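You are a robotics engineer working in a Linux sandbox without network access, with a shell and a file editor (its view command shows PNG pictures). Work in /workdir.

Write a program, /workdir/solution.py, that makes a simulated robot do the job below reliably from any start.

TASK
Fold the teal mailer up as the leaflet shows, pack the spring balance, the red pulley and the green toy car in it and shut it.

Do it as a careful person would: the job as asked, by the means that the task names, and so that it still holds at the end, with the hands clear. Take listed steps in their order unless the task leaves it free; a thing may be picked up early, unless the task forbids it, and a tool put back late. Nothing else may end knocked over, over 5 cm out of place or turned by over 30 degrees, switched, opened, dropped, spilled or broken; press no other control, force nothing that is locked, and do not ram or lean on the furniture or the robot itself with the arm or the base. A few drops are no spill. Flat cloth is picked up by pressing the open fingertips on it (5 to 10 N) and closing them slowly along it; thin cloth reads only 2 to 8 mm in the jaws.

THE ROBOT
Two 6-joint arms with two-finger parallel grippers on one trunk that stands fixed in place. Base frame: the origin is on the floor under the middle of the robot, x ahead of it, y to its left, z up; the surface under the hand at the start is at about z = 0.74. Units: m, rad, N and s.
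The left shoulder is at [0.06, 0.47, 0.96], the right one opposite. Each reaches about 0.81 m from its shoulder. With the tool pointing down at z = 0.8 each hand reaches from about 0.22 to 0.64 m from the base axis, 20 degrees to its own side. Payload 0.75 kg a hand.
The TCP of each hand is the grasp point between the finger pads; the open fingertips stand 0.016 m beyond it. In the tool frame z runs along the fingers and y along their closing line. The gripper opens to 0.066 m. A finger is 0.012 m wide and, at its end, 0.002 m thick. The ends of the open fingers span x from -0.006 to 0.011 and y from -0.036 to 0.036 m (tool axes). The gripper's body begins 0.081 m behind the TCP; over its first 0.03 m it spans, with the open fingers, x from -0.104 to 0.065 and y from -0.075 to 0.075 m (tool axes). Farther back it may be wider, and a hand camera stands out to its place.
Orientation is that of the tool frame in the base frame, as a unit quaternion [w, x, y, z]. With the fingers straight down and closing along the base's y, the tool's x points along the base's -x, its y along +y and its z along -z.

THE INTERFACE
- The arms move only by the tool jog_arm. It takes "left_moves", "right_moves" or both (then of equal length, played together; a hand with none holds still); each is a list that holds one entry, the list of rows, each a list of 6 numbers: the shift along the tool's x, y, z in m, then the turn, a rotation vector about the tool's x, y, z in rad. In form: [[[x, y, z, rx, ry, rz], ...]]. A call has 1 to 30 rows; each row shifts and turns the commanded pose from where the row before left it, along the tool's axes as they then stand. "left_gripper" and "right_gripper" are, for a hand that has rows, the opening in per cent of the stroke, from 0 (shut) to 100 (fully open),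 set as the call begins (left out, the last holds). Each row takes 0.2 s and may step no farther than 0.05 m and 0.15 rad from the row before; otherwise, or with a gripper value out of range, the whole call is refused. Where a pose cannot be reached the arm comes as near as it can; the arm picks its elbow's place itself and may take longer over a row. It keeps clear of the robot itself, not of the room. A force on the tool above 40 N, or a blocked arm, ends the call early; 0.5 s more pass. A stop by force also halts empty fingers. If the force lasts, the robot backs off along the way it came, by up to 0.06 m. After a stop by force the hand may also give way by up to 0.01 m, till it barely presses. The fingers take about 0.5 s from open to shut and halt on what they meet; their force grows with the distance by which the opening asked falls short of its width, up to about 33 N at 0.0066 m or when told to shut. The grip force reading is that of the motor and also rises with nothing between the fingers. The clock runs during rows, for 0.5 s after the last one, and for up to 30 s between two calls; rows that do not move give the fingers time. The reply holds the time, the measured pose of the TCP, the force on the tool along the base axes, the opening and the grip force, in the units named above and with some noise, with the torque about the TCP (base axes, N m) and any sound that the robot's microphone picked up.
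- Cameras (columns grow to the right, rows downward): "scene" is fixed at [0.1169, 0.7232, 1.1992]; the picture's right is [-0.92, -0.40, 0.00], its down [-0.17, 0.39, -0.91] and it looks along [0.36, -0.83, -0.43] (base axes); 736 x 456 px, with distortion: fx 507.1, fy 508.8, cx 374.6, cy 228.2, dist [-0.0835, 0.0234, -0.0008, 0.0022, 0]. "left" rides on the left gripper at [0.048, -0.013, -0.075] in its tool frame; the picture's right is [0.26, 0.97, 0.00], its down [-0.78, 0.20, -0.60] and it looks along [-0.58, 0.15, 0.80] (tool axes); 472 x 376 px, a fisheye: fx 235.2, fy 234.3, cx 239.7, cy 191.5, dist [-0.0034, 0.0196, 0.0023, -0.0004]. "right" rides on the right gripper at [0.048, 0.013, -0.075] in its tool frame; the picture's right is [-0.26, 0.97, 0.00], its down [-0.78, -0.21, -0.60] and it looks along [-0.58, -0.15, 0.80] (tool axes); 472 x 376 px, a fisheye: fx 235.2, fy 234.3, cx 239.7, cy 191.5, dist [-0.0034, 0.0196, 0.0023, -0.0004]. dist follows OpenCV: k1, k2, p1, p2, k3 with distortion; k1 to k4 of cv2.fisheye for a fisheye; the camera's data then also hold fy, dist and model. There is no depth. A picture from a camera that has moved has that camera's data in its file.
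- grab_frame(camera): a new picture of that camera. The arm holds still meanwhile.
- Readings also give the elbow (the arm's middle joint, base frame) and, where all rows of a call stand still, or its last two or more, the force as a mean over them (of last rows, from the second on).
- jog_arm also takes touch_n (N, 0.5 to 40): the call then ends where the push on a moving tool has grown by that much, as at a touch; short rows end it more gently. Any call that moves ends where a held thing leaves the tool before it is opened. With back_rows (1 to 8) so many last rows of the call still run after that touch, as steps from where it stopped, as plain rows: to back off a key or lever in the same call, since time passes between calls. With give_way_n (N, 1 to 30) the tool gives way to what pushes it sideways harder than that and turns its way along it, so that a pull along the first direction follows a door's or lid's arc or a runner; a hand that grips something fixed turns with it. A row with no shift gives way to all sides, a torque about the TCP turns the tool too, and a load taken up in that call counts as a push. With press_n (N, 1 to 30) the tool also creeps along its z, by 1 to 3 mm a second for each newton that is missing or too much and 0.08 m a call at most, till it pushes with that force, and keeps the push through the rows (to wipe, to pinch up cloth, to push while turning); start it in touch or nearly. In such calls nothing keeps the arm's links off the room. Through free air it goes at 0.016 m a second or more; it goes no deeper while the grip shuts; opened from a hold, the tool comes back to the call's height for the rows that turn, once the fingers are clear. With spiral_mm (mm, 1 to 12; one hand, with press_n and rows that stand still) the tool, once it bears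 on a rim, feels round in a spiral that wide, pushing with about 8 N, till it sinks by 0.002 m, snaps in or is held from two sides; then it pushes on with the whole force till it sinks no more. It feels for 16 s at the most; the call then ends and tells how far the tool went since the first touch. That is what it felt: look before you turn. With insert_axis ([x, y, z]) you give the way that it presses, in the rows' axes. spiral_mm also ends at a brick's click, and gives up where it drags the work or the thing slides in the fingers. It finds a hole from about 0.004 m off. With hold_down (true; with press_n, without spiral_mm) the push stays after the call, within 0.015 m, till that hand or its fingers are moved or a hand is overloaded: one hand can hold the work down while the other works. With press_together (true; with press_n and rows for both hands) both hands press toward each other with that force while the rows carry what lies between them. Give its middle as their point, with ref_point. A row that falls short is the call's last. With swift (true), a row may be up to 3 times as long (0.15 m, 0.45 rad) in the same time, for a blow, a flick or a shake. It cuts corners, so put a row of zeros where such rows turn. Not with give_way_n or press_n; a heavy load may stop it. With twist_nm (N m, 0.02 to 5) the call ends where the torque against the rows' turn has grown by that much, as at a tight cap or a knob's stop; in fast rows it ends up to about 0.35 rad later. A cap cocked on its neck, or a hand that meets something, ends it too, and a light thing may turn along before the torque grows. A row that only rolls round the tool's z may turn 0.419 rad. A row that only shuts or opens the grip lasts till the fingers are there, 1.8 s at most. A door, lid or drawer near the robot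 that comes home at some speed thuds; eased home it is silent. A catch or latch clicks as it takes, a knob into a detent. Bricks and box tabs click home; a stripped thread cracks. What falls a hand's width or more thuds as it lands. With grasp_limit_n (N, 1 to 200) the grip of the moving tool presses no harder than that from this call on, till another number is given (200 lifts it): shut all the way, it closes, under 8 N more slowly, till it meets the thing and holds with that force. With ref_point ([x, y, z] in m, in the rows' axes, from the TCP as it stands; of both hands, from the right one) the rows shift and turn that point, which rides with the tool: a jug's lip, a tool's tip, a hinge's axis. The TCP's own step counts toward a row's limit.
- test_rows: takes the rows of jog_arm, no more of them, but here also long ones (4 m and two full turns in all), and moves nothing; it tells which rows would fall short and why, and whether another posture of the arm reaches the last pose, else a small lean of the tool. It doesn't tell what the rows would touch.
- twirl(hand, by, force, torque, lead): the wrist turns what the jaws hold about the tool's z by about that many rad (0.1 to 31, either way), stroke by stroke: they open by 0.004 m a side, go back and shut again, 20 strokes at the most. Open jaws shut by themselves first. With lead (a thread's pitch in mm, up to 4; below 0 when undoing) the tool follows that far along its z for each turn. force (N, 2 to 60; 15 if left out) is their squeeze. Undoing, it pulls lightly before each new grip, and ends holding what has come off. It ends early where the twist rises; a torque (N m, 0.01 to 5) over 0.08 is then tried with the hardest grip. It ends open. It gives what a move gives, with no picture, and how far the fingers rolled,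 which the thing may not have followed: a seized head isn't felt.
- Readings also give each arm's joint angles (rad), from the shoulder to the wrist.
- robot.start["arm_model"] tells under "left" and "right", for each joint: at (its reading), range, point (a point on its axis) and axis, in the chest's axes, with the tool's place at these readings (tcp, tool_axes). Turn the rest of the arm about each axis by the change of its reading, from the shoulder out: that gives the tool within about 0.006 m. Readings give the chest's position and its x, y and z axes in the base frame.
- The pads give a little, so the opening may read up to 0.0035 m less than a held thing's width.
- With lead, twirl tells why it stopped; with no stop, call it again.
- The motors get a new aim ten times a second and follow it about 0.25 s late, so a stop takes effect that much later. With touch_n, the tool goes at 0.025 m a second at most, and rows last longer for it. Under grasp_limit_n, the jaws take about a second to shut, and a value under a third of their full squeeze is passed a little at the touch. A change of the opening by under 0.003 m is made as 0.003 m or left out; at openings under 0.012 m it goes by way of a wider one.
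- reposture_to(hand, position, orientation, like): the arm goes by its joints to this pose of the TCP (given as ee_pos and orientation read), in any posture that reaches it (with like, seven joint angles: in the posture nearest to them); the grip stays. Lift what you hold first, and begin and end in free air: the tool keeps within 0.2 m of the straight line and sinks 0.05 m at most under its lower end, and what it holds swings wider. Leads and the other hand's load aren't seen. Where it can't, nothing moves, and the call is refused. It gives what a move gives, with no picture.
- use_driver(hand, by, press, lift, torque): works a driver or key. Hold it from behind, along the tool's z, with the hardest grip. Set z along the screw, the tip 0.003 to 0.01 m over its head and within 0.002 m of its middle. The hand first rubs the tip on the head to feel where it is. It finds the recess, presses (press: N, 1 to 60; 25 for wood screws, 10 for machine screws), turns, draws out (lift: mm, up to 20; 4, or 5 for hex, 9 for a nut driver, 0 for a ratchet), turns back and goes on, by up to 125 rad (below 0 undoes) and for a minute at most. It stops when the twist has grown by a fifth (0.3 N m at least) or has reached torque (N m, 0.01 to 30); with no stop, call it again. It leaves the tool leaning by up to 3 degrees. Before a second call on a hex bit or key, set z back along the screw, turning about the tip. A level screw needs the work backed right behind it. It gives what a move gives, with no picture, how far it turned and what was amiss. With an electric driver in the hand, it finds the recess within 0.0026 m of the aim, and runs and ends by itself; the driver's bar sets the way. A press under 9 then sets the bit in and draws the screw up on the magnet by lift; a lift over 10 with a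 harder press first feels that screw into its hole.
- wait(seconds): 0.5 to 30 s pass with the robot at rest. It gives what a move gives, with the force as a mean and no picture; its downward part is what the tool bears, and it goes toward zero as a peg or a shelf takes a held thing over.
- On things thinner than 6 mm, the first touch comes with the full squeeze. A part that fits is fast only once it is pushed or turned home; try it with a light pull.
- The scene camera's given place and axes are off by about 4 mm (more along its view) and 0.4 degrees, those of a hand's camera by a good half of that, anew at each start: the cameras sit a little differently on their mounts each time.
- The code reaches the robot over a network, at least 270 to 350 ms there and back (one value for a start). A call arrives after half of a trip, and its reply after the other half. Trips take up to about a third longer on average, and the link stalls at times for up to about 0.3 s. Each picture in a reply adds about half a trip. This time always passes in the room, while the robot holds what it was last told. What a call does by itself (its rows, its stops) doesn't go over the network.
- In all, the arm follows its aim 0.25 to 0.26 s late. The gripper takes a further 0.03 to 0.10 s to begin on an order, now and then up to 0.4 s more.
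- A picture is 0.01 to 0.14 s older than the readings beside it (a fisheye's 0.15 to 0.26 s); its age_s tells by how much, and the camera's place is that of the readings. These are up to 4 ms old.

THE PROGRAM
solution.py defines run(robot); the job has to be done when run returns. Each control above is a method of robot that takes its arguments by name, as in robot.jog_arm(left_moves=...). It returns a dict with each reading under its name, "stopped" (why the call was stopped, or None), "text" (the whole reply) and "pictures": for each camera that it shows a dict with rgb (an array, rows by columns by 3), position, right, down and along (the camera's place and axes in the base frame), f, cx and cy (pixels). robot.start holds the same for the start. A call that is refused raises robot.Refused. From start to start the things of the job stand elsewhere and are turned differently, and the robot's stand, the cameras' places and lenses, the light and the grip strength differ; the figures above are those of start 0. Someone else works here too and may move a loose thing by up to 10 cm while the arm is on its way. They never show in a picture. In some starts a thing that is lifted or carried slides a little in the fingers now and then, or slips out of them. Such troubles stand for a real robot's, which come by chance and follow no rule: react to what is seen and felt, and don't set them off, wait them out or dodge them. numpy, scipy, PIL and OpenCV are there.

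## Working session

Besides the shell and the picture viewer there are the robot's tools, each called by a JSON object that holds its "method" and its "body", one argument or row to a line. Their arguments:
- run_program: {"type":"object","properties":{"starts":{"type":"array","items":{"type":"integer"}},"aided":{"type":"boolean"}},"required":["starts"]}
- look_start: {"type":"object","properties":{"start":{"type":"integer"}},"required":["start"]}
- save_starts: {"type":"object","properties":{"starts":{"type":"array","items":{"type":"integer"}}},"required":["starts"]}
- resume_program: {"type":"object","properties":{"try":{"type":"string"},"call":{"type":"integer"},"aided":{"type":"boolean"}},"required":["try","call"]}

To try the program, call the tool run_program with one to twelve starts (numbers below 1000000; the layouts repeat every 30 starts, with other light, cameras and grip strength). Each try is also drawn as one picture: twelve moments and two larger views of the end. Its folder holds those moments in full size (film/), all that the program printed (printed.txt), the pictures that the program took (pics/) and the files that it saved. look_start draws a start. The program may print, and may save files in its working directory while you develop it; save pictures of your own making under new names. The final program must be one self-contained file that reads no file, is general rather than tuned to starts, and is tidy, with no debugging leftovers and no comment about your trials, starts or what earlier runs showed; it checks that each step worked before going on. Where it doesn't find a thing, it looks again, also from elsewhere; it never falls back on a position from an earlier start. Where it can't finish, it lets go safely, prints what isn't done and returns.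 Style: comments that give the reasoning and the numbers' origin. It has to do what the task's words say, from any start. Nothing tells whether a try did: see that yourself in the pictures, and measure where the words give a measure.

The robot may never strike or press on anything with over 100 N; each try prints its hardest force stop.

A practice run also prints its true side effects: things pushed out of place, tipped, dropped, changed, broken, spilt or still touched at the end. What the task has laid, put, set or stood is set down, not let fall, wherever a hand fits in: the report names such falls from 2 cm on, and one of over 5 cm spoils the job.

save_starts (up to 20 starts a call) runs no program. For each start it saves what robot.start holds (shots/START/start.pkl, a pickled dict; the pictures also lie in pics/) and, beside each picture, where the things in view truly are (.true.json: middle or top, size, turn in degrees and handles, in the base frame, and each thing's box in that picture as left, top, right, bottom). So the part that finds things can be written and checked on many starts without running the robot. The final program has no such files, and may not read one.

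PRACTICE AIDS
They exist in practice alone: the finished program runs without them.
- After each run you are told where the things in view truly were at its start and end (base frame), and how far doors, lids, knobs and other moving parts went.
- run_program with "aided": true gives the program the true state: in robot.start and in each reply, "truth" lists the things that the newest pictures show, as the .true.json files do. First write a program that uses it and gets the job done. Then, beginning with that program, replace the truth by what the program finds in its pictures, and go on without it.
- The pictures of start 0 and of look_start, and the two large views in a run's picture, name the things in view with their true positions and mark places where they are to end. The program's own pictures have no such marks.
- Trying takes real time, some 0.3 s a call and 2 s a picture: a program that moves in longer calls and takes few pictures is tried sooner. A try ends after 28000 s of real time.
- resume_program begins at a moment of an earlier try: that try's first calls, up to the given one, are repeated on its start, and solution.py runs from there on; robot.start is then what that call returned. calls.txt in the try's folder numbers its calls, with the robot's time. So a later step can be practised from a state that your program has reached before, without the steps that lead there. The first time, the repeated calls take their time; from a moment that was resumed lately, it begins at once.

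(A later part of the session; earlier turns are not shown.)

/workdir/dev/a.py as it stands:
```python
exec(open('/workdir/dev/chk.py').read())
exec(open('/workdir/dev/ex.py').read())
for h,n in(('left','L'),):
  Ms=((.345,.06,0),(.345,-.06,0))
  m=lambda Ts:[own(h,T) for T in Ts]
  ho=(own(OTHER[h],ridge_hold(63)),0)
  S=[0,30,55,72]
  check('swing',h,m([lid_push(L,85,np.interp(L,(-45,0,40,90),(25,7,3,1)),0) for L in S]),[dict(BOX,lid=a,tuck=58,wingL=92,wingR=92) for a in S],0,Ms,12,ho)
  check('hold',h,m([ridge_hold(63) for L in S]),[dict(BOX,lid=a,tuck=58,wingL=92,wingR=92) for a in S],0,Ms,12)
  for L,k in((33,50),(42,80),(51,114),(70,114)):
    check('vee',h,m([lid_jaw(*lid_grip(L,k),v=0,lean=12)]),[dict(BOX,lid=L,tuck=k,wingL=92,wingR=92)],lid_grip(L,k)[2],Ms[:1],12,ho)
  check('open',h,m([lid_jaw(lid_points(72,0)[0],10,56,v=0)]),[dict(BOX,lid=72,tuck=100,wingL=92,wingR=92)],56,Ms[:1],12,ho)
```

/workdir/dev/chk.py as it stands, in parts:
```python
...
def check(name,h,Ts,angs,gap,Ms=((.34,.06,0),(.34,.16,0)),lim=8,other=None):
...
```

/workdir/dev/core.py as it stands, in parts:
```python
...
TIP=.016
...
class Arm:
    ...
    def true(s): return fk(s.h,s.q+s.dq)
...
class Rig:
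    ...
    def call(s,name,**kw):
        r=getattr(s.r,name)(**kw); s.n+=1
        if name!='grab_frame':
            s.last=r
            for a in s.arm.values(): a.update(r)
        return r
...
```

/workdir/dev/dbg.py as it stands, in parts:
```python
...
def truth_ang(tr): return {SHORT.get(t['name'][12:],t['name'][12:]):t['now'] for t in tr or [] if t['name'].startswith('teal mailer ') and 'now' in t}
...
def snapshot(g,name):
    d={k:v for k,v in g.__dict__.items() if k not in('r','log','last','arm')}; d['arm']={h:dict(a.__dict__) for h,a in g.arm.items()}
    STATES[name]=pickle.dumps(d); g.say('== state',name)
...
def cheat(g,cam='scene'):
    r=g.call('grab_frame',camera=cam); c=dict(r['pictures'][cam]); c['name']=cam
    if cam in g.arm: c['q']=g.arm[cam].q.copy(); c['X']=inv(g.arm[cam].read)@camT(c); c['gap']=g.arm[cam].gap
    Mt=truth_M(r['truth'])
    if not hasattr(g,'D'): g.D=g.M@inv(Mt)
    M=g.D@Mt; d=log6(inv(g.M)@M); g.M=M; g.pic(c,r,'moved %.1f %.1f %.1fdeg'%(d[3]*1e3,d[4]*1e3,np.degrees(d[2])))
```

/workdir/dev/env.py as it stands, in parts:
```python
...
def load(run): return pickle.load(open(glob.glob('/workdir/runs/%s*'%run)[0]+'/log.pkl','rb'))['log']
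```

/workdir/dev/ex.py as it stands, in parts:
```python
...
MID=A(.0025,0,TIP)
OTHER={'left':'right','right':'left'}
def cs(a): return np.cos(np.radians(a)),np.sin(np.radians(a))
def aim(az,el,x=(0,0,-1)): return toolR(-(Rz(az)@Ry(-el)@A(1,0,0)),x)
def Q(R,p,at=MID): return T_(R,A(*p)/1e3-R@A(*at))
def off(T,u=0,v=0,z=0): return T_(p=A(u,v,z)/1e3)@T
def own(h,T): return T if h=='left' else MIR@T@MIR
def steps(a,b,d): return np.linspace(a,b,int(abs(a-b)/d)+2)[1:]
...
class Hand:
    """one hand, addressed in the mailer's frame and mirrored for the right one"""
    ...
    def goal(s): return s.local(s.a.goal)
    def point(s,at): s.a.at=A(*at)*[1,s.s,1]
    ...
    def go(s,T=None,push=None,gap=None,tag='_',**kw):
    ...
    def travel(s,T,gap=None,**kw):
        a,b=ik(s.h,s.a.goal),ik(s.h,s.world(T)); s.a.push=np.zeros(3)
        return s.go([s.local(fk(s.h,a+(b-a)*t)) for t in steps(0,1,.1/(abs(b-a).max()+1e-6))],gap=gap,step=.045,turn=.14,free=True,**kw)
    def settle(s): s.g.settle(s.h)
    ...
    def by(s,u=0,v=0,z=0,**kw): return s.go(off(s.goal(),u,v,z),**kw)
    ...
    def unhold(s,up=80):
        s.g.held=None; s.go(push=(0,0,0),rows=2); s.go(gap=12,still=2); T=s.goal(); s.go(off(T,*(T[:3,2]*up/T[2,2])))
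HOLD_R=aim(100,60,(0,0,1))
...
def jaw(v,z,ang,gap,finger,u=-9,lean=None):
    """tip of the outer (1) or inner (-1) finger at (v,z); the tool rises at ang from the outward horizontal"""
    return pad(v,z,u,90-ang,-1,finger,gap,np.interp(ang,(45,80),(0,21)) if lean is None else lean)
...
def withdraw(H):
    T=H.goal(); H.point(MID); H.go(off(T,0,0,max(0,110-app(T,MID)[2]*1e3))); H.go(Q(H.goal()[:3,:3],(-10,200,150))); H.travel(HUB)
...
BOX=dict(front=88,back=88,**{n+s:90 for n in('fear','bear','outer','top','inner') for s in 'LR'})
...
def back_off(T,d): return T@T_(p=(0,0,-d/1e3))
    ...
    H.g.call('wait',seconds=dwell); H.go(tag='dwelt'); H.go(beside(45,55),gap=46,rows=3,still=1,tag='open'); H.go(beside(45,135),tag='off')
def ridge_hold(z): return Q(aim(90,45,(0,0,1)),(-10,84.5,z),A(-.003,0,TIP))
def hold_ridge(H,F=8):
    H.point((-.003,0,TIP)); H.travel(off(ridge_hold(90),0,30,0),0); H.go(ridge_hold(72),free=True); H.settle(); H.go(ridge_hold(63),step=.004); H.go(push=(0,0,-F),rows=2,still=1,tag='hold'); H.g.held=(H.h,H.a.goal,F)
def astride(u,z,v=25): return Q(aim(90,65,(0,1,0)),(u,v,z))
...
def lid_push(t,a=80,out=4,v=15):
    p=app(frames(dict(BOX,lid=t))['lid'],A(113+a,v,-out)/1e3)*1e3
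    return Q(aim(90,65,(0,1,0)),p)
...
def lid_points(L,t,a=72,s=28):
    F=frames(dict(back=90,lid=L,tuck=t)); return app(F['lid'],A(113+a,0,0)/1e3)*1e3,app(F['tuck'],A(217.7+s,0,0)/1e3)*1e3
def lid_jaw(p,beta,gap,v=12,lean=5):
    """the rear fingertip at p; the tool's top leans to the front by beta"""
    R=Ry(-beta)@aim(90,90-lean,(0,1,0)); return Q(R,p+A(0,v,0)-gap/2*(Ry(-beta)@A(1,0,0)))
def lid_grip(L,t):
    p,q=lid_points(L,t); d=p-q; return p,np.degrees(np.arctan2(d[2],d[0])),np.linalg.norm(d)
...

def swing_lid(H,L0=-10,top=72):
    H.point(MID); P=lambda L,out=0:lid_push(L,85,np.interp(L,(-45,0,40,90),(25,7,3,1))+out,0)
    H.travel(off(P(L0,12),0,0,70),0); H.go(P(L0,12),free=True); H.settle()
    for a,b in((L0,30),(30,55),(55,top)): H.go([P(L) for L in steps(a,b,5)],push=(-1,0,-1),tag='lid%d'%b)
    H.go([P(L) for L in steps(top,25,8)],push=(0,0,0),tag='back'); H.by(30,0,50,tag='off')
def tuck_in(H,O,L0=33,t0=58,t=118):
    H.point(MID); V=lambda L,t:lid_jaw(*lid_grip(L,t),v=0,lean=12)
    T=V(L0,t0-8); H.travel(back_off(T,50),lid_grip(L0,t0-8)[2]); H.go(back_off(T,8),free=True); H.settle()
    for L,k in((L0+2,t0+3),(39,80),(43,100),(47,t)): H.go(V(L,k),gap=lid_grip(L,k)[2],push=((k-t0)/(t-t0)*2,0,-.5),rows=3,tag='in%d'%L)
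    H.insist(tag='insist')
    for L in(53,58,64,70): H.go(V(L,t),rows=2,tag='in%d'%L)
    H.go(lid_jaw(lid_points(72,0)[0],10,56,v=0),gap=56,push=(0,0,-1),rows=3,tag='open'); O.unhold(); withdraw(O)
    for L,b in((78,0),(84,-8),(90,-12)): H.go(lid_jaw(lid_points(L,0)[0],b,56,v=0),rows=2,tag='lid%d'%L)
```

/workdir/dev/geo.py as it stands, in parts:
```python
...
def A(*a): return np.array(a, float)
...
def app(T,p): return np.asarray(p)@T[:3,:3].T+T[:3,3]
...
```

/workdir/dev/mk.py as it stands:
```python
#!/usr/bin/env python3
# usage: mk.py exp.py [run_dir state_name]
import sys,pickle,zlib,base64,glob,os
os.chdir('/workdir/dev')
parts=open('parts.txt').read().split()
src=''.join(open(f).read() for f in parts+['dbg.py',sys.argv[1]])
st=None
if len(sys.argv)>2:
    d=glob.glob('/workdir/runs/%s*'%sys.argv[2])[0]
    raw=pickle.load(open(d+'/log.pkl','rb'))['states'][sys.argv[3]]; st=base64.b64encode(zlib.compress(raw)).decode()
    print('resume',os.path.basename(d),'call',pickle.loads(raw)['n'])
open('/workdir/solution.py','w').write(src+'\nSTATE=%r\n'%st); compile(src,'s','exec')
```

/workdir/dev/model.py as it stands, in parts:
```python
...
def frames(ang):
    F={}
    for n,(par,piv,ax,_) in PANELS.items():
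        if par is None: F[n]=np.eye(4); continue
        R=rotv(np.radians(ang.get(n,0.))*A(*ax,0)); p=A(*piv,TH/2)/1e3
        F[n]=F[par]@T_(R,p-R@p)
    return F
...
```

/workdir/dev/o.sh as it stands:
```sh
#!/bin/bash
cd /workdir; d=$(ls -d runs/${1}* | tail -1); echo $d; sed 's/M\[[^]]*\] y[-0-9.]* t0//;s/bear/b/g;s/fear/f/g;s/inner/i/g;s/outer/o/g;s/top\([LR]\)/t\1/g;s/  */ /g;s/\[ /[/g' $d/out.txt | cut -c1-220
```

```bash
cd /workdir/dev && python3 - <<'E'
s=open('ex.py').read()
s=s.replace("def ridge_hold(z): return Q(aim(90,45,(0,0,1)),(-10,84.5,z),A(-.003,0,TIP))","def ridge_hold(z): return jaw(85.5,z,42,0,0,-5,0)")
s=s.replace("def hold_ridge(H,F=8):\n    H.point((-.003,0,TIP));","def hold_ridge(H,F=8):\n    H.point(MID);")
s=s.replace("s.go(push=(0,0,0),rows=2); s.go(gap=12,still=2); T=s.goal()","s.go(push=(0,0,0),rows=2); s.by(z=7,rows=2); s.go(gap=12,still=2); T=s.goal()")
s=s.replace("lid_push(L,85,np.interp(L,(-45,0,40,90),(25,7,3,1))+out,0)","lid_push(L,85,np.interp(L,(-45,0,40,90),(25,7,3,1))+out,-25)")
s=s.replace("V=lambda L,t:lid_jaw(*lid_grip(L,t),v=0,lean=12)","V=lambda L,t:lid_jaw(*lid_grip(L,t),v=-5,lean=12)")
open('ex.py','w').write(s)
E
cat > e2.py <<'E'
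VERB=True
def main(g):
    L,R=Hand(g,'left'),Hand(g,'right')
    hold_ridge(R,10); swing_lid(L,-5); snapshot(g,'swung'); tuck_in(L,R,33,56); snapshot(g,'down'); cheat(g)
    for F in(3,6,10): L.go(push=(0,0,-F),rows=2,still=1,tag='press%d'%F)
    g.call('wait',seconds=30); L.go(tag='dwelt')
    L.go(push=(0,0,0),rows=2); L.by(z=6,step=.003,tag='up');  L.by(z=6,step=.003,tag='up'); L.by(z=100,step=.01,tag='up'); cheat(g); g.call('wait',seconds=30); cheat(g);  g.call('wait',seconds=30); cheat(g)
E
sed -i 's/V=lambda L,t:lid_jaw(\*lid_grip(L,t),v=0,lean=12)/&/' ex.py; python3 a.py | grep -o '^[a-z]*:\|[a-z+-]*/other [-0-9@]*' | tr '\n' ' '; python3 mk.py e2.py 049 wings
```

```text
swing: hold: vee: vee: vee: vee: open: resume 049_start23 call 451
```

{"method": "resume_program", "body": {
  "try": "runs/049_start23",
  "call": 451,
  "aided": true
}}

```text
start 23: the program ran to its end; ended at 1229 s after 55 calls; force stops 0; side effects: none; picture: runs/050_start23/film.png
truly, at the start (base frame, m): teal mailer middle [0.343, 0.072, 0.741], turned -95.0 degrees; spring balance middle [0.44, -0.339, 0.77], turned 4.0 degrees; teal mailer inside top [0.347, 0.071, 0.743], turned -95.0 degrees; red pulley middle [0.433, -0.269, 0.77], turned 4.0 degrees; green toy car middle [0.442, -0.409, 0.774], turned 4.0 degrees; green car rear left wheel middle [0.419, -0.4, 0.768], turned to 0.0 degrees (shut 0.0, open 360.0); goods board middle [0.437, -0.339, 0.754], turned 4.0 degrees; green car front left wheel middle [0.465, -0.397, 0.768], turned to 0.0 degrees (shut 0.0, open 360.0); teal mailer back wall middle [0.426, 0.064, 0.741], turned to -0.0 degrees (shut 90.0, open 0.0); teal mailer right outer wall middle [0.332, -0.046, 0.741], turned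 to -0.0 degrees (shut 90.0, open 0.0); teal mailer right back ear middle [0.415, -0.044, 0.741], turned to 0.0 degrees (shut 90.0, open 0.0); teal mailer front wall middle [0.26, 0.079, 0.741], turned to 0.0 degrees (shut 90.0, open 0.0); teal mailer right wall top middle [0.329, -0.079, 0.741], turned to 0.0 degrees (shut 90.0, open 0.0); teal mailer right front ear middle [0.251, -0.029, 0.741], turned to -0.0 degrees (shut 90.0, open 0.0); teal mailer right inner wall middle [0.326, -0.111, 0.741], turned to 0.0 degrees (shut 90.0, open 0.0); teal mailer lid middle [0.508, 0.056, 0.741], turned to -0.0 degrees (shut 90.0, open 0.0)
truly, at the end (base frame, m): teal mailer middle [0.344, 0.071, 0.741], turned -105.0 degrees; spring balance middle [0.44, -0.339, 0.77], turned 4.0 degrees; teal mailer inside top [0.348, 0.07, 0.743], turned -105.0 degrees; red pulley middle [0.433, -0.269, 0.77], turned 4.0 degrees; green toy car middle [0.442, -0.409, 0.774], turned 4.0 degrees; teal mailer tuck flap middle [0.287, 0.086, 0.857], turned to 42.1 degrees (shut 90.0, open 0.0); teal mailer lid middle [0.354, 0.069, 0.83], turned to 54.0 degrees (shut 90.0, open 0.0); teal mailer right lid wing middle [0.322, -0.002, 0.813], turned to 92.3 degrees (shut 90.0, open 0.0); teal mailer right wall top middle [0.323, -0.011, 0.8], turned to 92.4 degrees (shut 90.0, open 0.0); teal mailer left lid wing middle [0.361, 0.145, 0.813], turned to 93.0 degrees (shut 90.0, open 0.0); teal mailer left wall top middle [0.366, 0.153, 0.801], turned to 86.7 degrees (shut 90.0, open 0.0); teal mailer front wall middle [0.292, 0.085, 0.771], turned to 90.8 degrees (shut 90.0, open 0.0); teal mailer right outer wall middle [0.322, -0.015, 0.771], turned to 89.5 degrees (shut 90.0, open 0.0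); teal mailer right back ear middle [0.351, -0.019, 0.769], turned to 89.5 degrees (shut 90.0, open 0.0); teal mailer right inner wall middle [0.324, -0.008, 0.771], turned to 86.9 degrees (shut 90.0, open 0.0); teal mailer right front ear middle [0.294, -0.004, 0.769], turned to 89.5 degrees (shut 90.0, open 0.0)
truly, parts that move: green car rear left wheel turns from 0 (shut) to 360 (open) degrees: 0 at the start, 0 to 0 on the way, 0 at the end; green car front left wheel turns from 0 (shut) to 360 (open) degrees: 0 at the start, 0 to 0 on the way, 0 at the end; teal mailer back wall turns from 90 (shut) to 0 (open) degrees: -0 at the start, -0 to 91.3 on the way, 90.9 at the end; teal mailer right outer wall turns from 90 (shut) to 0 (open) degrees: -0 at the start, -0 to 90.4 on the way, 89.5 at the end; teal mailer right back ear turns from 90 (shut) to 0 (open) degrees: 0 at the start, 0 to 90 on the way, 89.5 at the end; teal mailer front wall turns from 90 (shut) to 0 (open) degrees: 0 at the start, 0 to 91.3 on the way, 90.8 at the end; teal mailer right wall top turns from 90 (shut) to 0 (open) degrees: 0 at the start, 0 to 93.7 on the way, 92.4 at the end; teal mailer right front ear turns from 90 (shut) to 0 (open) degrees: -0 at the start, -0 to 90 on the way, 89.5 at the end
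```

```bash
/workdir/dev/o.sh | sed 's/ b[LR]:[0-9-]*//g;s/ f[LR]:[0-9-]*//g;s/ [iot][LR]:[0-9-]*//g;s/ wing[LR]:9[0-9]//g' | grep -v 'pinch\|wing45\| out \| in [lr]\|shut\|at [lr]'
```

```text
runs/050_start23
456 hold r at[-7. -88.1 63.1] e[-2. -2.6 0.1] F[0 1 15] g0.0 M[.344, .074, .747] y-8.0 t4 back:89 front:90 tuck:54
461 lid30 l at[20.3 -24.5 140. ] e[-0.8 0.5 1.9] F[8 -5 0] g0.0 M[.343, .074, .747] y-8.0 t4 back:91 front:90 lid:25 tuck:54
462 lid55 l at[-9.3 -24.1 118.8] e[0.2 0.9 4.1] F[6 -3 0] g0.0 M[.342, .073, .747] y-7.0 t3 back:91 front:90 lid:51 tuck:54
463 lid72 l at[-23.8 -24.1 91.9] e[-1.1 0.9 -0.7] F[1 1 3] g0.0 M[.342, .073, .746] y-7.0 t3 back:91 front:90 lid:72 tuck:54
464 back l at[29.2 -25.1 142.2] e[0.9 -0.1 1.1] F[-5 3 0] g0.0 M[.342, .073, .746] y-7.0 t3 back:91 front:90 lid:37 tuck:54
465 off l at[59.3 -24.9 191.7] e[1. 0.1 0.7] F[-5 2 -1] g0.0 M[.342, .073, .746] y-7.0 t3 back:91 front:90 lid:37 tuck:54
465 == state swung
470 in35 l at[-10. -4.4 134.3] e[0.1 0.6 1.3] F[5 -5 -1] g53.4 M[.342, .073, .746] y-7.0 t3 front:90 lid:39 tuck:54
471 in39 l at[-14.3 -3.9 127.2] e[-0.7 1.1 3.7] F[4 -3 0] g49.0 M[.343, .072, .745] y-8.0 t2 front:90 lid:46 tuck:63
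472 in43 l at[-14.8 -1.7 119.1] e[-0.1 3.3 4.2] F[1 -3 2] g42.6 front:90 lid:52 tuck:72
473 in47 l at[-13.3 -1.7 111.4] e[1.1 3.3 3.4] F[0 -2 2] g35.4 front:90 lid:59 tuck:79
474 insist l at[-14.3 -3.5 108.1] e[0.1 1.5 0.1] F[-7 7 3] g35.2 front:90 lid:61 tuck:81
475 insist l at[-16.2 -4.3 107.7] e[-1.7 0.7 -0.3] F[-4 4 2] g34.9 front:90 lid:61 tuck:76
476 insist l at[-13.1 -4.6 108.3] e[1.4 0.4 0.3] F[-3 2 4] g35.2 front:90 lid:61 tuck:76
477 in53 l at[-19. -4.4 102.2] e[0. 0.6 1.7] F[2 -5 0] g34.7 front:90 lid:65 tuck:70
478 in58 l at[-22.4 -4. 94.2] e[-0.2 1. 0.2] F[1 -3 0] g34.7 front:90 lid:70 tuck:70
479 in64 l at[-24.6 -4.5 84.5] e[0.8 0.5 -1.4] F[-3 0 3] g35.0 front:90 lid:76 tuck:70
480 in70 l at[-27.2 -4.7 76.2] e[0.3 0.3 -1.3] F[-2 -2 3] g34.7 front:90 lid:81 tuck:69
481 open l at[-38.8 2.6 80. ] e[2.8 2.6 0.7] F[-2 3 2] g55.8 front:90 lid:73 tuck:55
489 lid78 l at[-42.2 1.3 76.7] e[1.9 1.3 -0.3] F[-3 4 2] g55.7 front:90 lid:79 tuck:54
490 lid84 l at[-43.2 1.5 73.9] e[2. 1.5 0.4] F[-3 3 2] g55.7 front:90 lid:84 tuck:54
491 lid90 l at[-42.6 1.5 72. ] e[2.8 1.5 4.1] F[-5 5 9] g54.9 front:90 lid:86 tuck:43
491 == state down
492 pic scene moved 11.9 -4.7 -7.0deg front:90 lid:86 tuck:43
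493 press3 l at[-54.9 -0.4 71.6] e[2.5 1.8 3.8] F[-5 4 9] g55.0 front:90 lid:86 tuck:42
494 press6 l at[-54.8 -0.6 70.5] e[2.5 1.7 2.7] F[1 0 16] g54.9 front:90 lid:87 tuck:34
495 press10 l at[-55.1 -0.5 70.3] e[2.2 1.7 2.5] F[1 -1 17] g55.4 front:91 lid:87 tuck:34
497 dwelt l at[-55.8 -0.2 69.8] e[1.6 2.1 2. ] F[-1 2 14] g55.2 front:91 lid:87 tuck:31
499 up l at[-55.9 -3.2 76.4] e[1.5 -0.9 2.6] F[1 -1 -2] g55.7 front:91 lid:84 tuck:42
500 up l at[-56. -2.6 82.4] e[1.4 -0.3 2.6] F[2 -1 -2] g55.7 front:91 lid:79 tuck:42
501 up l at[-57.1 -0.6 180.5] e[0.3 1.6 0.6] F[0 -1 -3] g55.7 front:91 lid:54 tuck:42
502 pic scene moved -11.4 0.3 0.4deg front:91 lid:54 tuck:42
504 pic scene moved 0.0 0.0 0.0deg front:91 lid:54 tuck:42
506 pic scene moved 0.0 0.0 0.0deg front:91 lid:54 tuck:42
```

```bash
cd /workdir/dev
python3 - <<'E'
s=open('ex.py').read()
s=s.replace("def ridge_hold(z): return jaw(85.5,z,42,0,0,-5,0)","def ridge_hold(z): return jaw(84,z,54,0,0,-5,0)")
i=s.index("def swing_lid")
s=s[:i]+'''def on_lid(L,a,out): return app(frames(dict(back=90,lid=L))['lid'],A(113+a,0,-out)/1e3)*1e3
def back_pose(L,gap=0,v=-15): return Q(aim(175,np.interp(L,(-60,0),(55,40)),(0,0,-1)),on_lid(L,82,-5-gap)+(0,v,0))
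def lean_lid(H,top=-68):
    H.point(MID); H.travel(back_off(back_pose(0,25),50),0); H.go(back_pose(0,25),free=True)
    for a,b in((10,-25),(-25,-50),(-50,top)): H.go([back_pose(L) for L in steps(a,b,5)],push=(1,0,-.5),tag='lean%d'%b)
    H.go([back_pose(L) for L in steps(top,-25,8)],push=(0,0,0),tag='back'); H.go(back_off(H.goal(),70),tag='off')
def swing_pose(L,gap=0,v=-20): return Q(aim(90,65,(0,1,0)),(on_lid(L,88,4) if L>0 else on_lid(L,106,0)+(9,0,-17))+(gap,v,0))
def swing_lid(H,L0=-35,top=50):
    H.point(MID); H.travel(off(swing_pose(L0,20),0,30,65),0); H.go(swing_pose(L0,20),free=True)
    for a,b in((L0,0),(0,30),(30,top)): H.go([swing_pose(L) for L in steps(a,b,5)],push=(-1,0,-1),tag='lid%d'%b)
    H.go([swing_pose(L) for L in steps(top,0,8)],push=(0,0,0),tag='back'); H.by(15,20,60,tag='off')
def fork(L,t,beta,extra=0,s=30,v=-5):
    """front fingertip on the tuck, rear one on the lid's back (extra behind it)"""
    q=lid_points(L,t,s=s)[1]; e=A(cs(beta)[0],0,cs(beta)[1]); p=on_lid(L,0,0); n=on_lid(L,0,1)-p
    gap=(p-q)@n/(e@n)+extra; return lid_jaw(q+e*gap,beta,gap,v=v,lean=12),gap
def tuck_in(H,O,L0=10,t0=54,t=117):
    H.point(MID); B=lambda L:np.interp(L,(-20,10,70),(-10,5,28))
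    T,gap=fork(L0,t0,B(L0),12); H.travel(back_off(T,50),gap); H.go(back_off(T,6),free=True); H.settle()
    for k,ex in((75,9),(95,7),(107,4),(t,0)): T,gap=fork(L0,k,B(L0),ex); H.go(T,gap=gap,push=(0,0,-2),rows=3,tag='fork%d'%k)
    for L in(*steps(L0,52,12),58,64,70): T,gap=fork(L,t,B(L)); H.go(T,gap=gap,push=(-.5,0,-2),rows=3,tag='in%d'%L)
    H.go(lid_jaw(lid_points(72,0)[0],10,56,v=0),gap=56,push=(0,0,-1),rows=3,tag='open'); O.unhold(); withdraw(O)
    for L,b in((78,0),(84,-8),(90,-12)): H.go(lid_jaw(lid_points(L,0)[0],b,56,v=0),rows=2,tag='lid%d'%L)
'''
open('ex.py','w').write(s)
E
cat > a.py <<'E'
exec(open('/workdir/dev/chk.py').read())
exec(open('/workdir/dev/ex.py').read())
for h,n in(('left','L'),):
  Ms=((.345,.06,0),)
  m=lambda Ts:[own(h,T) for T in Ts]
  ho=(own(OTHER[h],ridge_hold(63)),0)
  W=lambda L,t=54:dict(BOX,lid=L,tuck=t,wingL=92,wingR=92)
  S=[0,-20,-45,-68]; check('lean',h,m([back_pose(L) for L in S]),[W(a) for a in S],0,Ms,10,ho)
  S=[-35,-15,0,20,50]; check('swing',h,m([swing_pose(L) for L in S]),[W(a) for a in S],0,Ms,10,ho)
  B=lambda L:np.interp(L,(-20,10,70),(-10,5,28))
  for L,k,ex in((10,54,12),(10,95,7),(10,117,0),(40,117,0),(58,117,0),(70,117,0)):
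    T,gap=fork(L,k,B(L),ex); check('fork %d %d %.0f'%(L,k,gap),h,m([T]),[W(L,k)],gap,Ms,10,ho)
E
python3 a.py
cat > e2.py <<'E'
VERB=True
def main(g):
    L,R=Hand(g,'left'),Hand(g,'right')
    hold_ridge(R,10); lean_lid(L); cheat(g); snapshot(g,'leant'); swing_lid(L); cheat(g); snapshot(g,'swung'); A_=truth_ang(g.log[-1]['truth']); tuck_in(L,R,A_.get('lid',10),A_.get('tuck',54)); snapshot(g,'down'); cheat(g)
    for F in(3,6,10): L.go(push=(0,0,-F),rows=2,still=1,tag='press%d'%F)
    g.call('wait',seconds=30); L.go(tag='dwelt')
    L.go(push=(0,0,0),rows=2); L.by(z=6,step=.003,tag='up');  L.by(z=6,step=.003,tag='up'); L.by(z=100,step=.01,tag='up'); cheat(g); g.call('wait',seconds=30); cheat(g);  g.call('wait',seconds=30); cheat(g)
E
python3 mk.py e2.py 049 wings
```

```text
lean: tip+/lid 3@0 fing+/lid 10@0 fing+/tuck 0@0 tip-/lid 4@0 fing-/tuck 0@0 rail/other -9@1
   y0.06 elbow 1.34..1.67 q3 -1.1..-0.7 q4 0.79..0.85 roll 1.3..1.8
swing: tip+/lid 0@3 tip+/tuck 5@1 fing+/lid 2@3 fing+/tuck 5@2 tip-/lid 0@0 tip-/tuck 0@0 fing-/lid 0@0 fing-/tuck 0@0 rail/tuck 8@0 fish/tuck 0@0
   y0.06 elbow 1.11..1.67 q3 0.4..0.4 q4 0.74..1.05 roll -1.0..-0.9
fork 10 54 37: tip-/tuck 0@0 fing-/tuck 0@0
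   y0.06 elbow 1.37..1.37 q3 0.1..0.1 q4 1.11..1.11 roll -0.7..-0.7
fork 10 95 39: tip+/lid 1@0 tip+/tuck 3@0 fing+/lid 6@0 fing+/tuck 6@0 tip-/tuck 0@0 fing-/tuck 10@0
   y0.06 elbow 1.42..1.42 q3 0.1..0.1 q4 1.04..1.04 roll -0.7..-0.7
fork 10 117 29: tip+/lid 0@0 tip+/tuck 0@0 fing+/lid 0@0 fing+/tuck 0@0 tip-/tuck 1@0
   y0.06 elbow 1.44..1.44 q3 0.1..0.1 q4 1.01..1.01 roll -0.7..-0.7
fork 40 117 32: tip+/lid 0@0 tip+/tuck 10@0 fing+/lid 0@0 fing+/tuck 6@0 tip-/tuck 2@0 fing-/tuck 10@0
   y0.06 elbow 1.71..1.71 q3 -0.2..-0.2 q4 0.72..0.72 roll -0.4..-0.4
fork 58 117 35: tip+/lid 0@0 fing+/lid 2@0 tip-/tuck 2@0 fing-/tuck 8@0
   y0.06 elbow 1.81..1.81 q3 -0.5..-0.5 q4 0.59..0.59 roll -0.1..-0.1
fork 70 117 39: tip+/lid 0@0 fing+/lid 4@0 tip-/tuck 2@0 fing-/tuck 7@0
   y0.06 elbow 1.86..1.86 q3 -0.7..-0.7 q4 0.54..0.54 roll 0.1..0.1
resume 049_start23 call 451
```

```bash
cd /workdir/dev && sed -i 's/def back_pose(L,gap=0,v=-15): return Q(aim(175,/def back_pose(L,gap=0,v=-5): return Q(aim(163,/' ex.py && python3 a.py | head -2 && python3 mk.py e2.py 049 wings
```

```text
lean: tip+/lid 3@0 fing+/lid 8@0 fing+/tuck 0@0 tip-/lid 4@0 fing-/tuck 0@0 rail/other 9@2
   y0.06 elbow 1.48..1.84 q3 -1.3..-0.6 q4 0.59..0.63 roll 1.1..1.8
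resume 049_start23 call 451
```

{"method": "resume_program", "body": {
  "try": "runs/049_start23",
  "call": 451,
  "aided": true
}}

```text
start 23: the program ran to its end; ended at 1245 s after 63 calls; force stops 0; side effects: none; picture: runs/051_start23/film.png
truly, at the start (base frame, m): teal mailer middle [0.343, 0.072, 0.741], turned -95.0 degrees; spring balance middle [0.44, -0.339, 0.77], turned 4.0 degrees; teal mailer inside top [0.347, 0.071, 0.743], turned -95.0 degrees; red pulley middle [0.433, -0.269, 0.77], turned 4.0 degrees; green toy car middle [0.442, -0.409, 0.774], turned 4.0 degrees; green car rear left wheel middle [0.419, -0.4, 0.768], turned to 0.0 degrees (shut 0.0, open 360.0); goods board middle [0.437, -0.339, 0.754], turned 4.0 degrees; green car front left wheel middle [0.465, -0.397, 0.768], turned to 0.0 degrees (shut 0.0, open 360.0); teal mailer back wall middle [0.426, 0.064, 0.741], turned to -0.0 degrees (shut 90.0, open 0.0); teal mailer right outer wall middle [0.332, -0.046, 0.741], turned to -0.0 degrees (shut 90.0, open 0.0); teal mailer right back ear middle [0.415, -0.044, 0.741], turned to 0.0 degrees (shut 90.0, open 0.0); teal mailer front wall middle [0.26, 0.079, 0.741], turned to 0.0 degrees (shut 90.0, open 0.0); teal mailer right wall top middle [0.329, -0.079, 0.741], turned to 0.0 degrees (shut 90.0, open 0.0); teal mailer right front ear middle [0.251, -0.029, 0.741], turned to -0.0 degrees (shut 90.0, open 0.0); teal mailer right inner wall middle [0.326, -0.111, 0.741], turned to 0.0 degrees (shut 90.0, open 0.0); teal mailer lid middle [0.508, 0.056, 0.741], turned to -0.0 degrees (shut 90.0, open 0.0)
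truly, at the end (base frame, m): teal mailer middle [0.342, 0.078, 0.741], turned -98.0 degrees; spring balance middle [0.44, -0.339, 0.77], turned 4.0 degrees; teal mailer inside top [0.346, 0.077, 0.743], turned -98.0 degrees; red pulley middle [0.433, -0.269, 0.77], turned 4.0 degrees; green toy car middle [0.442, -0.409, 0.774], turned 4.0 degrees; teal mailer lid middle [0.342, 0.078, 0.798], turned to 91.5 degrees (shut 90.0, open 0.0); teal mailer right wall top middle [0.331, -0.007, 0.8], turned to 92.4 degrees (shut 90.0, open 0.0); teal mailer left wall top middle [0.353, 0.162, 0.801], turned to 86.7 degrees (shut 90.0, open 0.0); teal mailer front wall middle [0.288, 0.085, 0.771], turned to 89.4 degrees (shut 90.0, open 0.0); teal mailer tuck flap middle [0.291, 0.085, 0.77], turned to 88.1 degrees (shut 90.0, open 0.0); teal mailer right outer wall middle [0.33, -0.01, 0.771], turned to 89.5 degrees (shut 90.0, open 0.0); teal mailer right front ear middle [0.3, -0.002, 0.77], turned to 89.5 degrees (shut 90.0, open 0.0); teal mailer right lid wing middle [0.333, 0.002, 0.777], turned to 92.3 degrees (shut 90.0, open 0.0); teal mailer right inner wall middle [0.331, -0.003, 0.771], turned to 86.9 degrees (shut 90.0, open 0.0); teal mailer right back ear middle [0.36, -0.01, 0.769], turned to 89.5 degrees (shut 90.0, open 0.0); teal mailer left lid wing middle [0.353, 0.153, 0.777], turned to 93.0 degrees (shut 90.0, open 0.0)
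truly, parts that move: green car rear left wheel turns from 0 (shut) to 360 (open) degrees: 0 at the start, 0 to 0 on the way, 0 at the end; green car front left wheel turns from 0 (shut) to 360 (open) degrees: 0 at the start, 0 to 0 on the way, 0 at the end; teal mailer back wall turns from 90 (shut) to 0 (open) degrees: -0 at the start, -0 to 91.3 on the way, 91 at the end; teal mailer right outer wall turns from 90 (shut) to 0 (open) degrees: -0 at the start, -0 to 89.6 on the way, 89.5 at the end; teal mailer right back ear turns from 90 (shut) to 0 (open) degrees: 0 at the start, 0 to 89.5 on the way, 89.5 at the end; teal mailer front wall turns from 90 (shut) to 0 (open) degrees: 0 at the start, 0 to 89.6 on the way, 89.4 at the end; teal mailer right wall top turns from 90 (shut) to 0 (open) degrees: 0 at the start, 0 to 92.4 on the way, 92.4 at the end; teal mailer right front ear turns from 90 (shut) to 0 (open) degrees: -0 at the start, -0 to 89.5 on the way, 89.5 at the end
```

```bash
/workdir/dev/o.sh | sed 's/ b[LR]:[0-9-]*//g;s/ f[LR]:[0-9-]*//g;s/ [iot][LR]:[0-9-]*//g;s/ wing[LR]:9[0-9]//g' | grep -v 'pinch\|wing45\| out \| in [lr]\|shut\|at [lr]'
```

```text
runs/051_start23
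457 hold r at[-3.7 -84.8 63.2] e[1.3 -0.8 0.2] F[1 0 14] g0.0 back:89 front:90 tuck:54
460 lean-25 l at[82.1 -11.5 137.1] e[-3.3 -6.5 0.8] F[-5 4 2] g0.0 back:86 front:90 lid:-15 tuck:42
461 lean-50 l at[111.6 -11.9 118. ] e[-3. -6.9 2.1] F[-6 3 3] g0.0 back:85 front:90 lid:-39 tuck:42
462 lean-68 l at[126.3 -11.7 97.8] e[-2.4 -6.7 3.4] F[-5 2 4] g0.0 back:86 front:90 lid:-59 tuck:42
463 back l at[85.6 -6.9 141.2] e[0.1 -1.9 4.9] F[4 -5 -2] g0.0 back:89 front:90 lid:-28 tuck:42
464 off l at[41.8 7.4 189.5] e[2.6 -1.7 2.6] F[4 -4 -2] g0.0 back:89 front:90 lid:-28 tuck:42
465 pic scene moved -0.7 -0.1 -0.0deg back:89 front:90 lid:-28 tuck:42
465 == state leant
468 lid0 l at[63.6 -21.8 154.8] e[-0.9 -1.8 5.3] F[7 -3 -2] g0.0 back:91 front:90 tuck:49
469 lid30 l at[15.7 -19.8 145.2] e[0.9 0.2 5.8] F[7 -3 -1] g0.0 back:91 front:90 lid:25 tuck:49
470 lid50 l at[-5.4 -19. 126.4] e[4.5 1. 5.1] F[6 -3 0] g0.0 back:91 front:90 lid:44 tuck:49
471 back l at[64.7 -19.7 147.5] e[0.2 0.3 -2. ] F[-5 3 0] g0.0 back:91 front:90 lid:13 tuck:49
472 off l at[80.8 1.8 214.8] e[1.3 1.8 5.3] F[1 0 -3] g0.0 back:91 front:90 lid:13 tuck:49
473 pic scene moved 0.2 0.0 0.0deg back:91 front:90 lid:13 tuck:49
473 == state swung
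478 fork75 l at[19.6 -3.5 164.6] e[-0.1 1.5 -2.4] F[0 1 4] g39.2 back:91 front:90 lid:15 tuck:79
479 fork95 l at[19.5 -4.9 156.2] e[-0.9 0.1 -0.4] F[-1 0 6] g39.4 back:90 front:90 lid:17 tuck:95
480 fork107 l at[20. -5. 151.4] e[-0.7 -0. 0.9] F[-1 1 7] g35.5 back:90 front:90 lid:17 tuck:107
481 fork117 l at[21.3 -5.2 146. ] e[0.6 -0.2 0.2] F[-2 1 7] g29.0 back:90 front:90 lid:17 tuck:122
482 in22 l at[5.2 -5.9 139.5] e[-2.2 -0.9 2. ] F[3 -3 2] g28.8 back:90 front:90 lid:27 tuck:115
483 in32 l at[-5.9 -7. 130.8] e[-1.8 -2. 3.6] F[2 -3 1] g29.1 back:90 front:90 lid:34 tuck:113
484 in42 l at[-14.8 -7.1 118. ] e[-1.6 -2.1 2.8] F[4 -5 -1] g31.2 back:91 front:90 lid:41 tuck:116
485 in52 l at[-23.3 -7.9 101.9] e[-3.3 -2.9 0. ] F[-1 0 6] g33.6 back:91 front:90 lid:53 tuck:114
486 in58 l at[-25.5 -8. 92.9] e[-2.7 -3. -0.3] F[-1 -1 6] g35.4 back:91 front:90 lid:58 tuck:115
487 in64 l at[-28.1 -8.2 83.8] e[-3.6 -3.2 -0.6] F[-2 1 6] g35.4 back:91 front:90 lid:66 tuck:114
488 in70 l at[-29.4 -8.4 74.9] e[-4.3 -3.4 -0.6] F[-3 1 5] g37.8 front:90 lid:73 tuck:111
489 open l at[-37.2 0.1 81.4] e[4.4 0.1 2.1] F[0 2 2] g56.3 front:90 lid:68 tuck:103
497 lid78 l at[-41.7 0.3 77.5] e[2.4 0.3 0.6] F[-3 3 2] g56.0 back:91 front:90 lid:76 tuck:101
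498 lid84 l at[-43.5 0.6 73.6] e[1.7 0.6 0.1] F[-3 3 3] g55.8 back:91 front:90 lid:83 tuck:96
499 lid90 l at[-43.4 0.6 67.2] e[1.9 0.6 -0.6] F[-4 4 4] g55.7 back:91 front:89 lid:90 tuck:90
499 == state down
500 pic scene moved -2.3 2.4 0.4deg back:91 front:89 lid:90 tuck:89
501 press3 l at[-40.7 -1.7 66.5] e[2.5 0.4 -1.3] F[0 1 2] g55.8 back:91 front:89 lid:91 tuck:89
502 press6 l at[-41.1 -0.7 64.7] e[2.1 1.4 -3.1] F[2 -2 11] g55.4 back:91 front:89 lid:92 tuck:88
503 press10 l at[-41.3 -0.3 64.6] e[1.9 1.8 -3.2] F[4 -3 16] g55.4 back:91 front:89 lid:92 tuck:88
505 dwelt l at[-41.2 -0.4 64.8] e[2. 1.6 -3. ] F[-3 3 12] g55.4 back:91 front:89 lid:92 tuck:88
507 up l at[-41.4 -1.1 74.5] e[1.7 1. 0.7] F[0 0 -4] g55.8 back:91 front:89 lid:92 tuck:88
508 up l at[-41.2 -1.7 80.6] e[1.9 0.3 0.8] F[1 -1 -3] g55.8 back:91 front:89 lid:92 tuck:88
509 up l at[-40.7 0.2 180.4] e[2.5 2.3 0.5] F[0 0 -3] g55.8 front:89 lid:92 tuck:88
510 pic scene moved -0.0 0.7 0.0deg front:89 lid:92 tuck:88
512 pic scene moved 0.0 0.0 0.0deg front:89 lid:92 tuck:88
514 pic scene moved 0.0 0.0 0.0deg front:89 lid:92 tuck:88
```

```bash
cd /workdir/dev
ls ../runs/051_start23/pics | wc -l; ls ../runs/051_start23/pics | tail -5; cat > b.py <<'E'
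exec(open('/workdir/dev/env.py').read())
names=set()
for n in range(30):
    T={}
    for f in glob.glob('/workdir/shots/%d/pics/*.true.json'%n):
        for t in json.load(open(f))['things']: T[t['name']]=t
    names|=set(T)
    c=pickle.load(open('/workdir/shots/%d/start.pkl'%n,'rb'))['pictures']['scene']
    f=lambda k:('%.3f %6.3f %4.0f'%(*T[k]['centre'][:2],T[k]['yaw']+(90 if k=='teal mailer' else 0))) if k in T else '       -         '
    print('%2d'%n,f('teal mailer'),'|',f('goods board'),'| cam',np.round(c['position'],2),[k for k in T if not k.startswith(('teal','green','red pul','spring','goods'))])
print(sorted(n for n in names if not n.startswith('teal')))
E
python3 b.py
```

```text
14
574_scene.png
576_scene.json
576_scene.png
578_scene.json
578_scene.png
 0 0.385  0.084   23 | 0.467 -0.256  -58 | cam [0.12 0.72 1.2 ] []
 1 0.346  0.104  -14 | 0.532 -0.315  -89 | cam [0.28 0.76 1.25] []
 2 0.366  0.119   27 | 0.464 -0.249 -119 | cam [0.12 0.78 1.14] []
 3 0.300  0.051   -2 |        -          | cam [0.1  0.67 1.24] []
 4 0.355  0.019    2 |        -          | cam [-0.18  0.42  1.18] []
 5 0.409  0.173   12 |        -          | cam [-0.06  1.04  1.32] []
 6 0.350  0.167   13 |        -          | cam [0.51 0.9  1.11] []
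 7 0.337  0.187   17 | 0.421 -0.319  125 | cam [0.18 0.84 1.19] []
 8 0.350  0.091   23 | 0.454 -0.232  -58 | cam [0.2  0.88 1.09] []
 9 0.358  0.170  -17 | 0.379 -0.270  -32 | cam [0.19 0.84 1.1 ] []
10 0.313  0.082    5 |        -          | cam [0.08 0.74 1.06] []
11 0.351  0.073  -21 |        -          | cam [0.25 1.14 1.32] []
12 0.310  0.051  -14 |        -          | cam [0.09 0.68 1.27] []
13 0.275  0.096  -34 | 0.400 -0.288  127 | cam [0.1  0.77 1.06] []
14 0.307  0.131   -5 | 0.461 -0.215  -24 | cam [0.11 0.78 1.21] []
15 0.367  0.167   10 |        -          | cam [0.17 0.85 1.07] []
16 0.276  0.056   17 | 0.416 -0.290  172 | cam [0.07 0.68 1.26] []
17 0.307  0.064  -18 | 0.427 -0.241 -105 | cam [0.28 0.04 1.73] []
18 0.361  0.218  -15 | 0.388 -0.140  -35 | cam [0.29 1.28 1.11] []
19 0.303  0.120   -2 | 0.375 -0.282 -102 | cam [0.18 0.22 1.77] []
20 0.380  0.157    7 | 0.417 -0.226   91 | cam [-0.28  0.48  1.18] []
21 0.308  0.051  -23 | 0.365 -0.279  -10 | cam [0.31 0.75 1.21] []
22 0.327  0.147   15 |        -          | cam [0.14 0.78 1.18] []
23 0.343  0.072   -5 | 0.437 -0.339    4 | cam [0.1  0.7  1.22] []
24 0.354  0.082   -2 |        -          | cam [0.27 0.94 1.06] []
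25 0.357  0.169   12 | 0.409 -0.287   55 | cam [0.04 0.78 1.14] []
26 0.367  0.124    7 | 0.486 -0.277  -83 | cam [0.05 0.78 1.12] []
27 0.321  0.103   20 | 0.481 -0.264  -22 | cam [0.02 0.67 1.26] []
28 0.313  0.167   14 | 0.468 -0.253   32 | cam [ 0.14 -0.04  2.11] []
29 0.312  0.103   -9 | 0.399 -0.226  -41 | cam [-0.    0.75  1.18] []
['goods board', 'green car front left wheel', 'green car front right wheel', 'green car rear left wheel', 'green car rear right wheel', 'green toy car', 'red pulley', 'spring balance']
```

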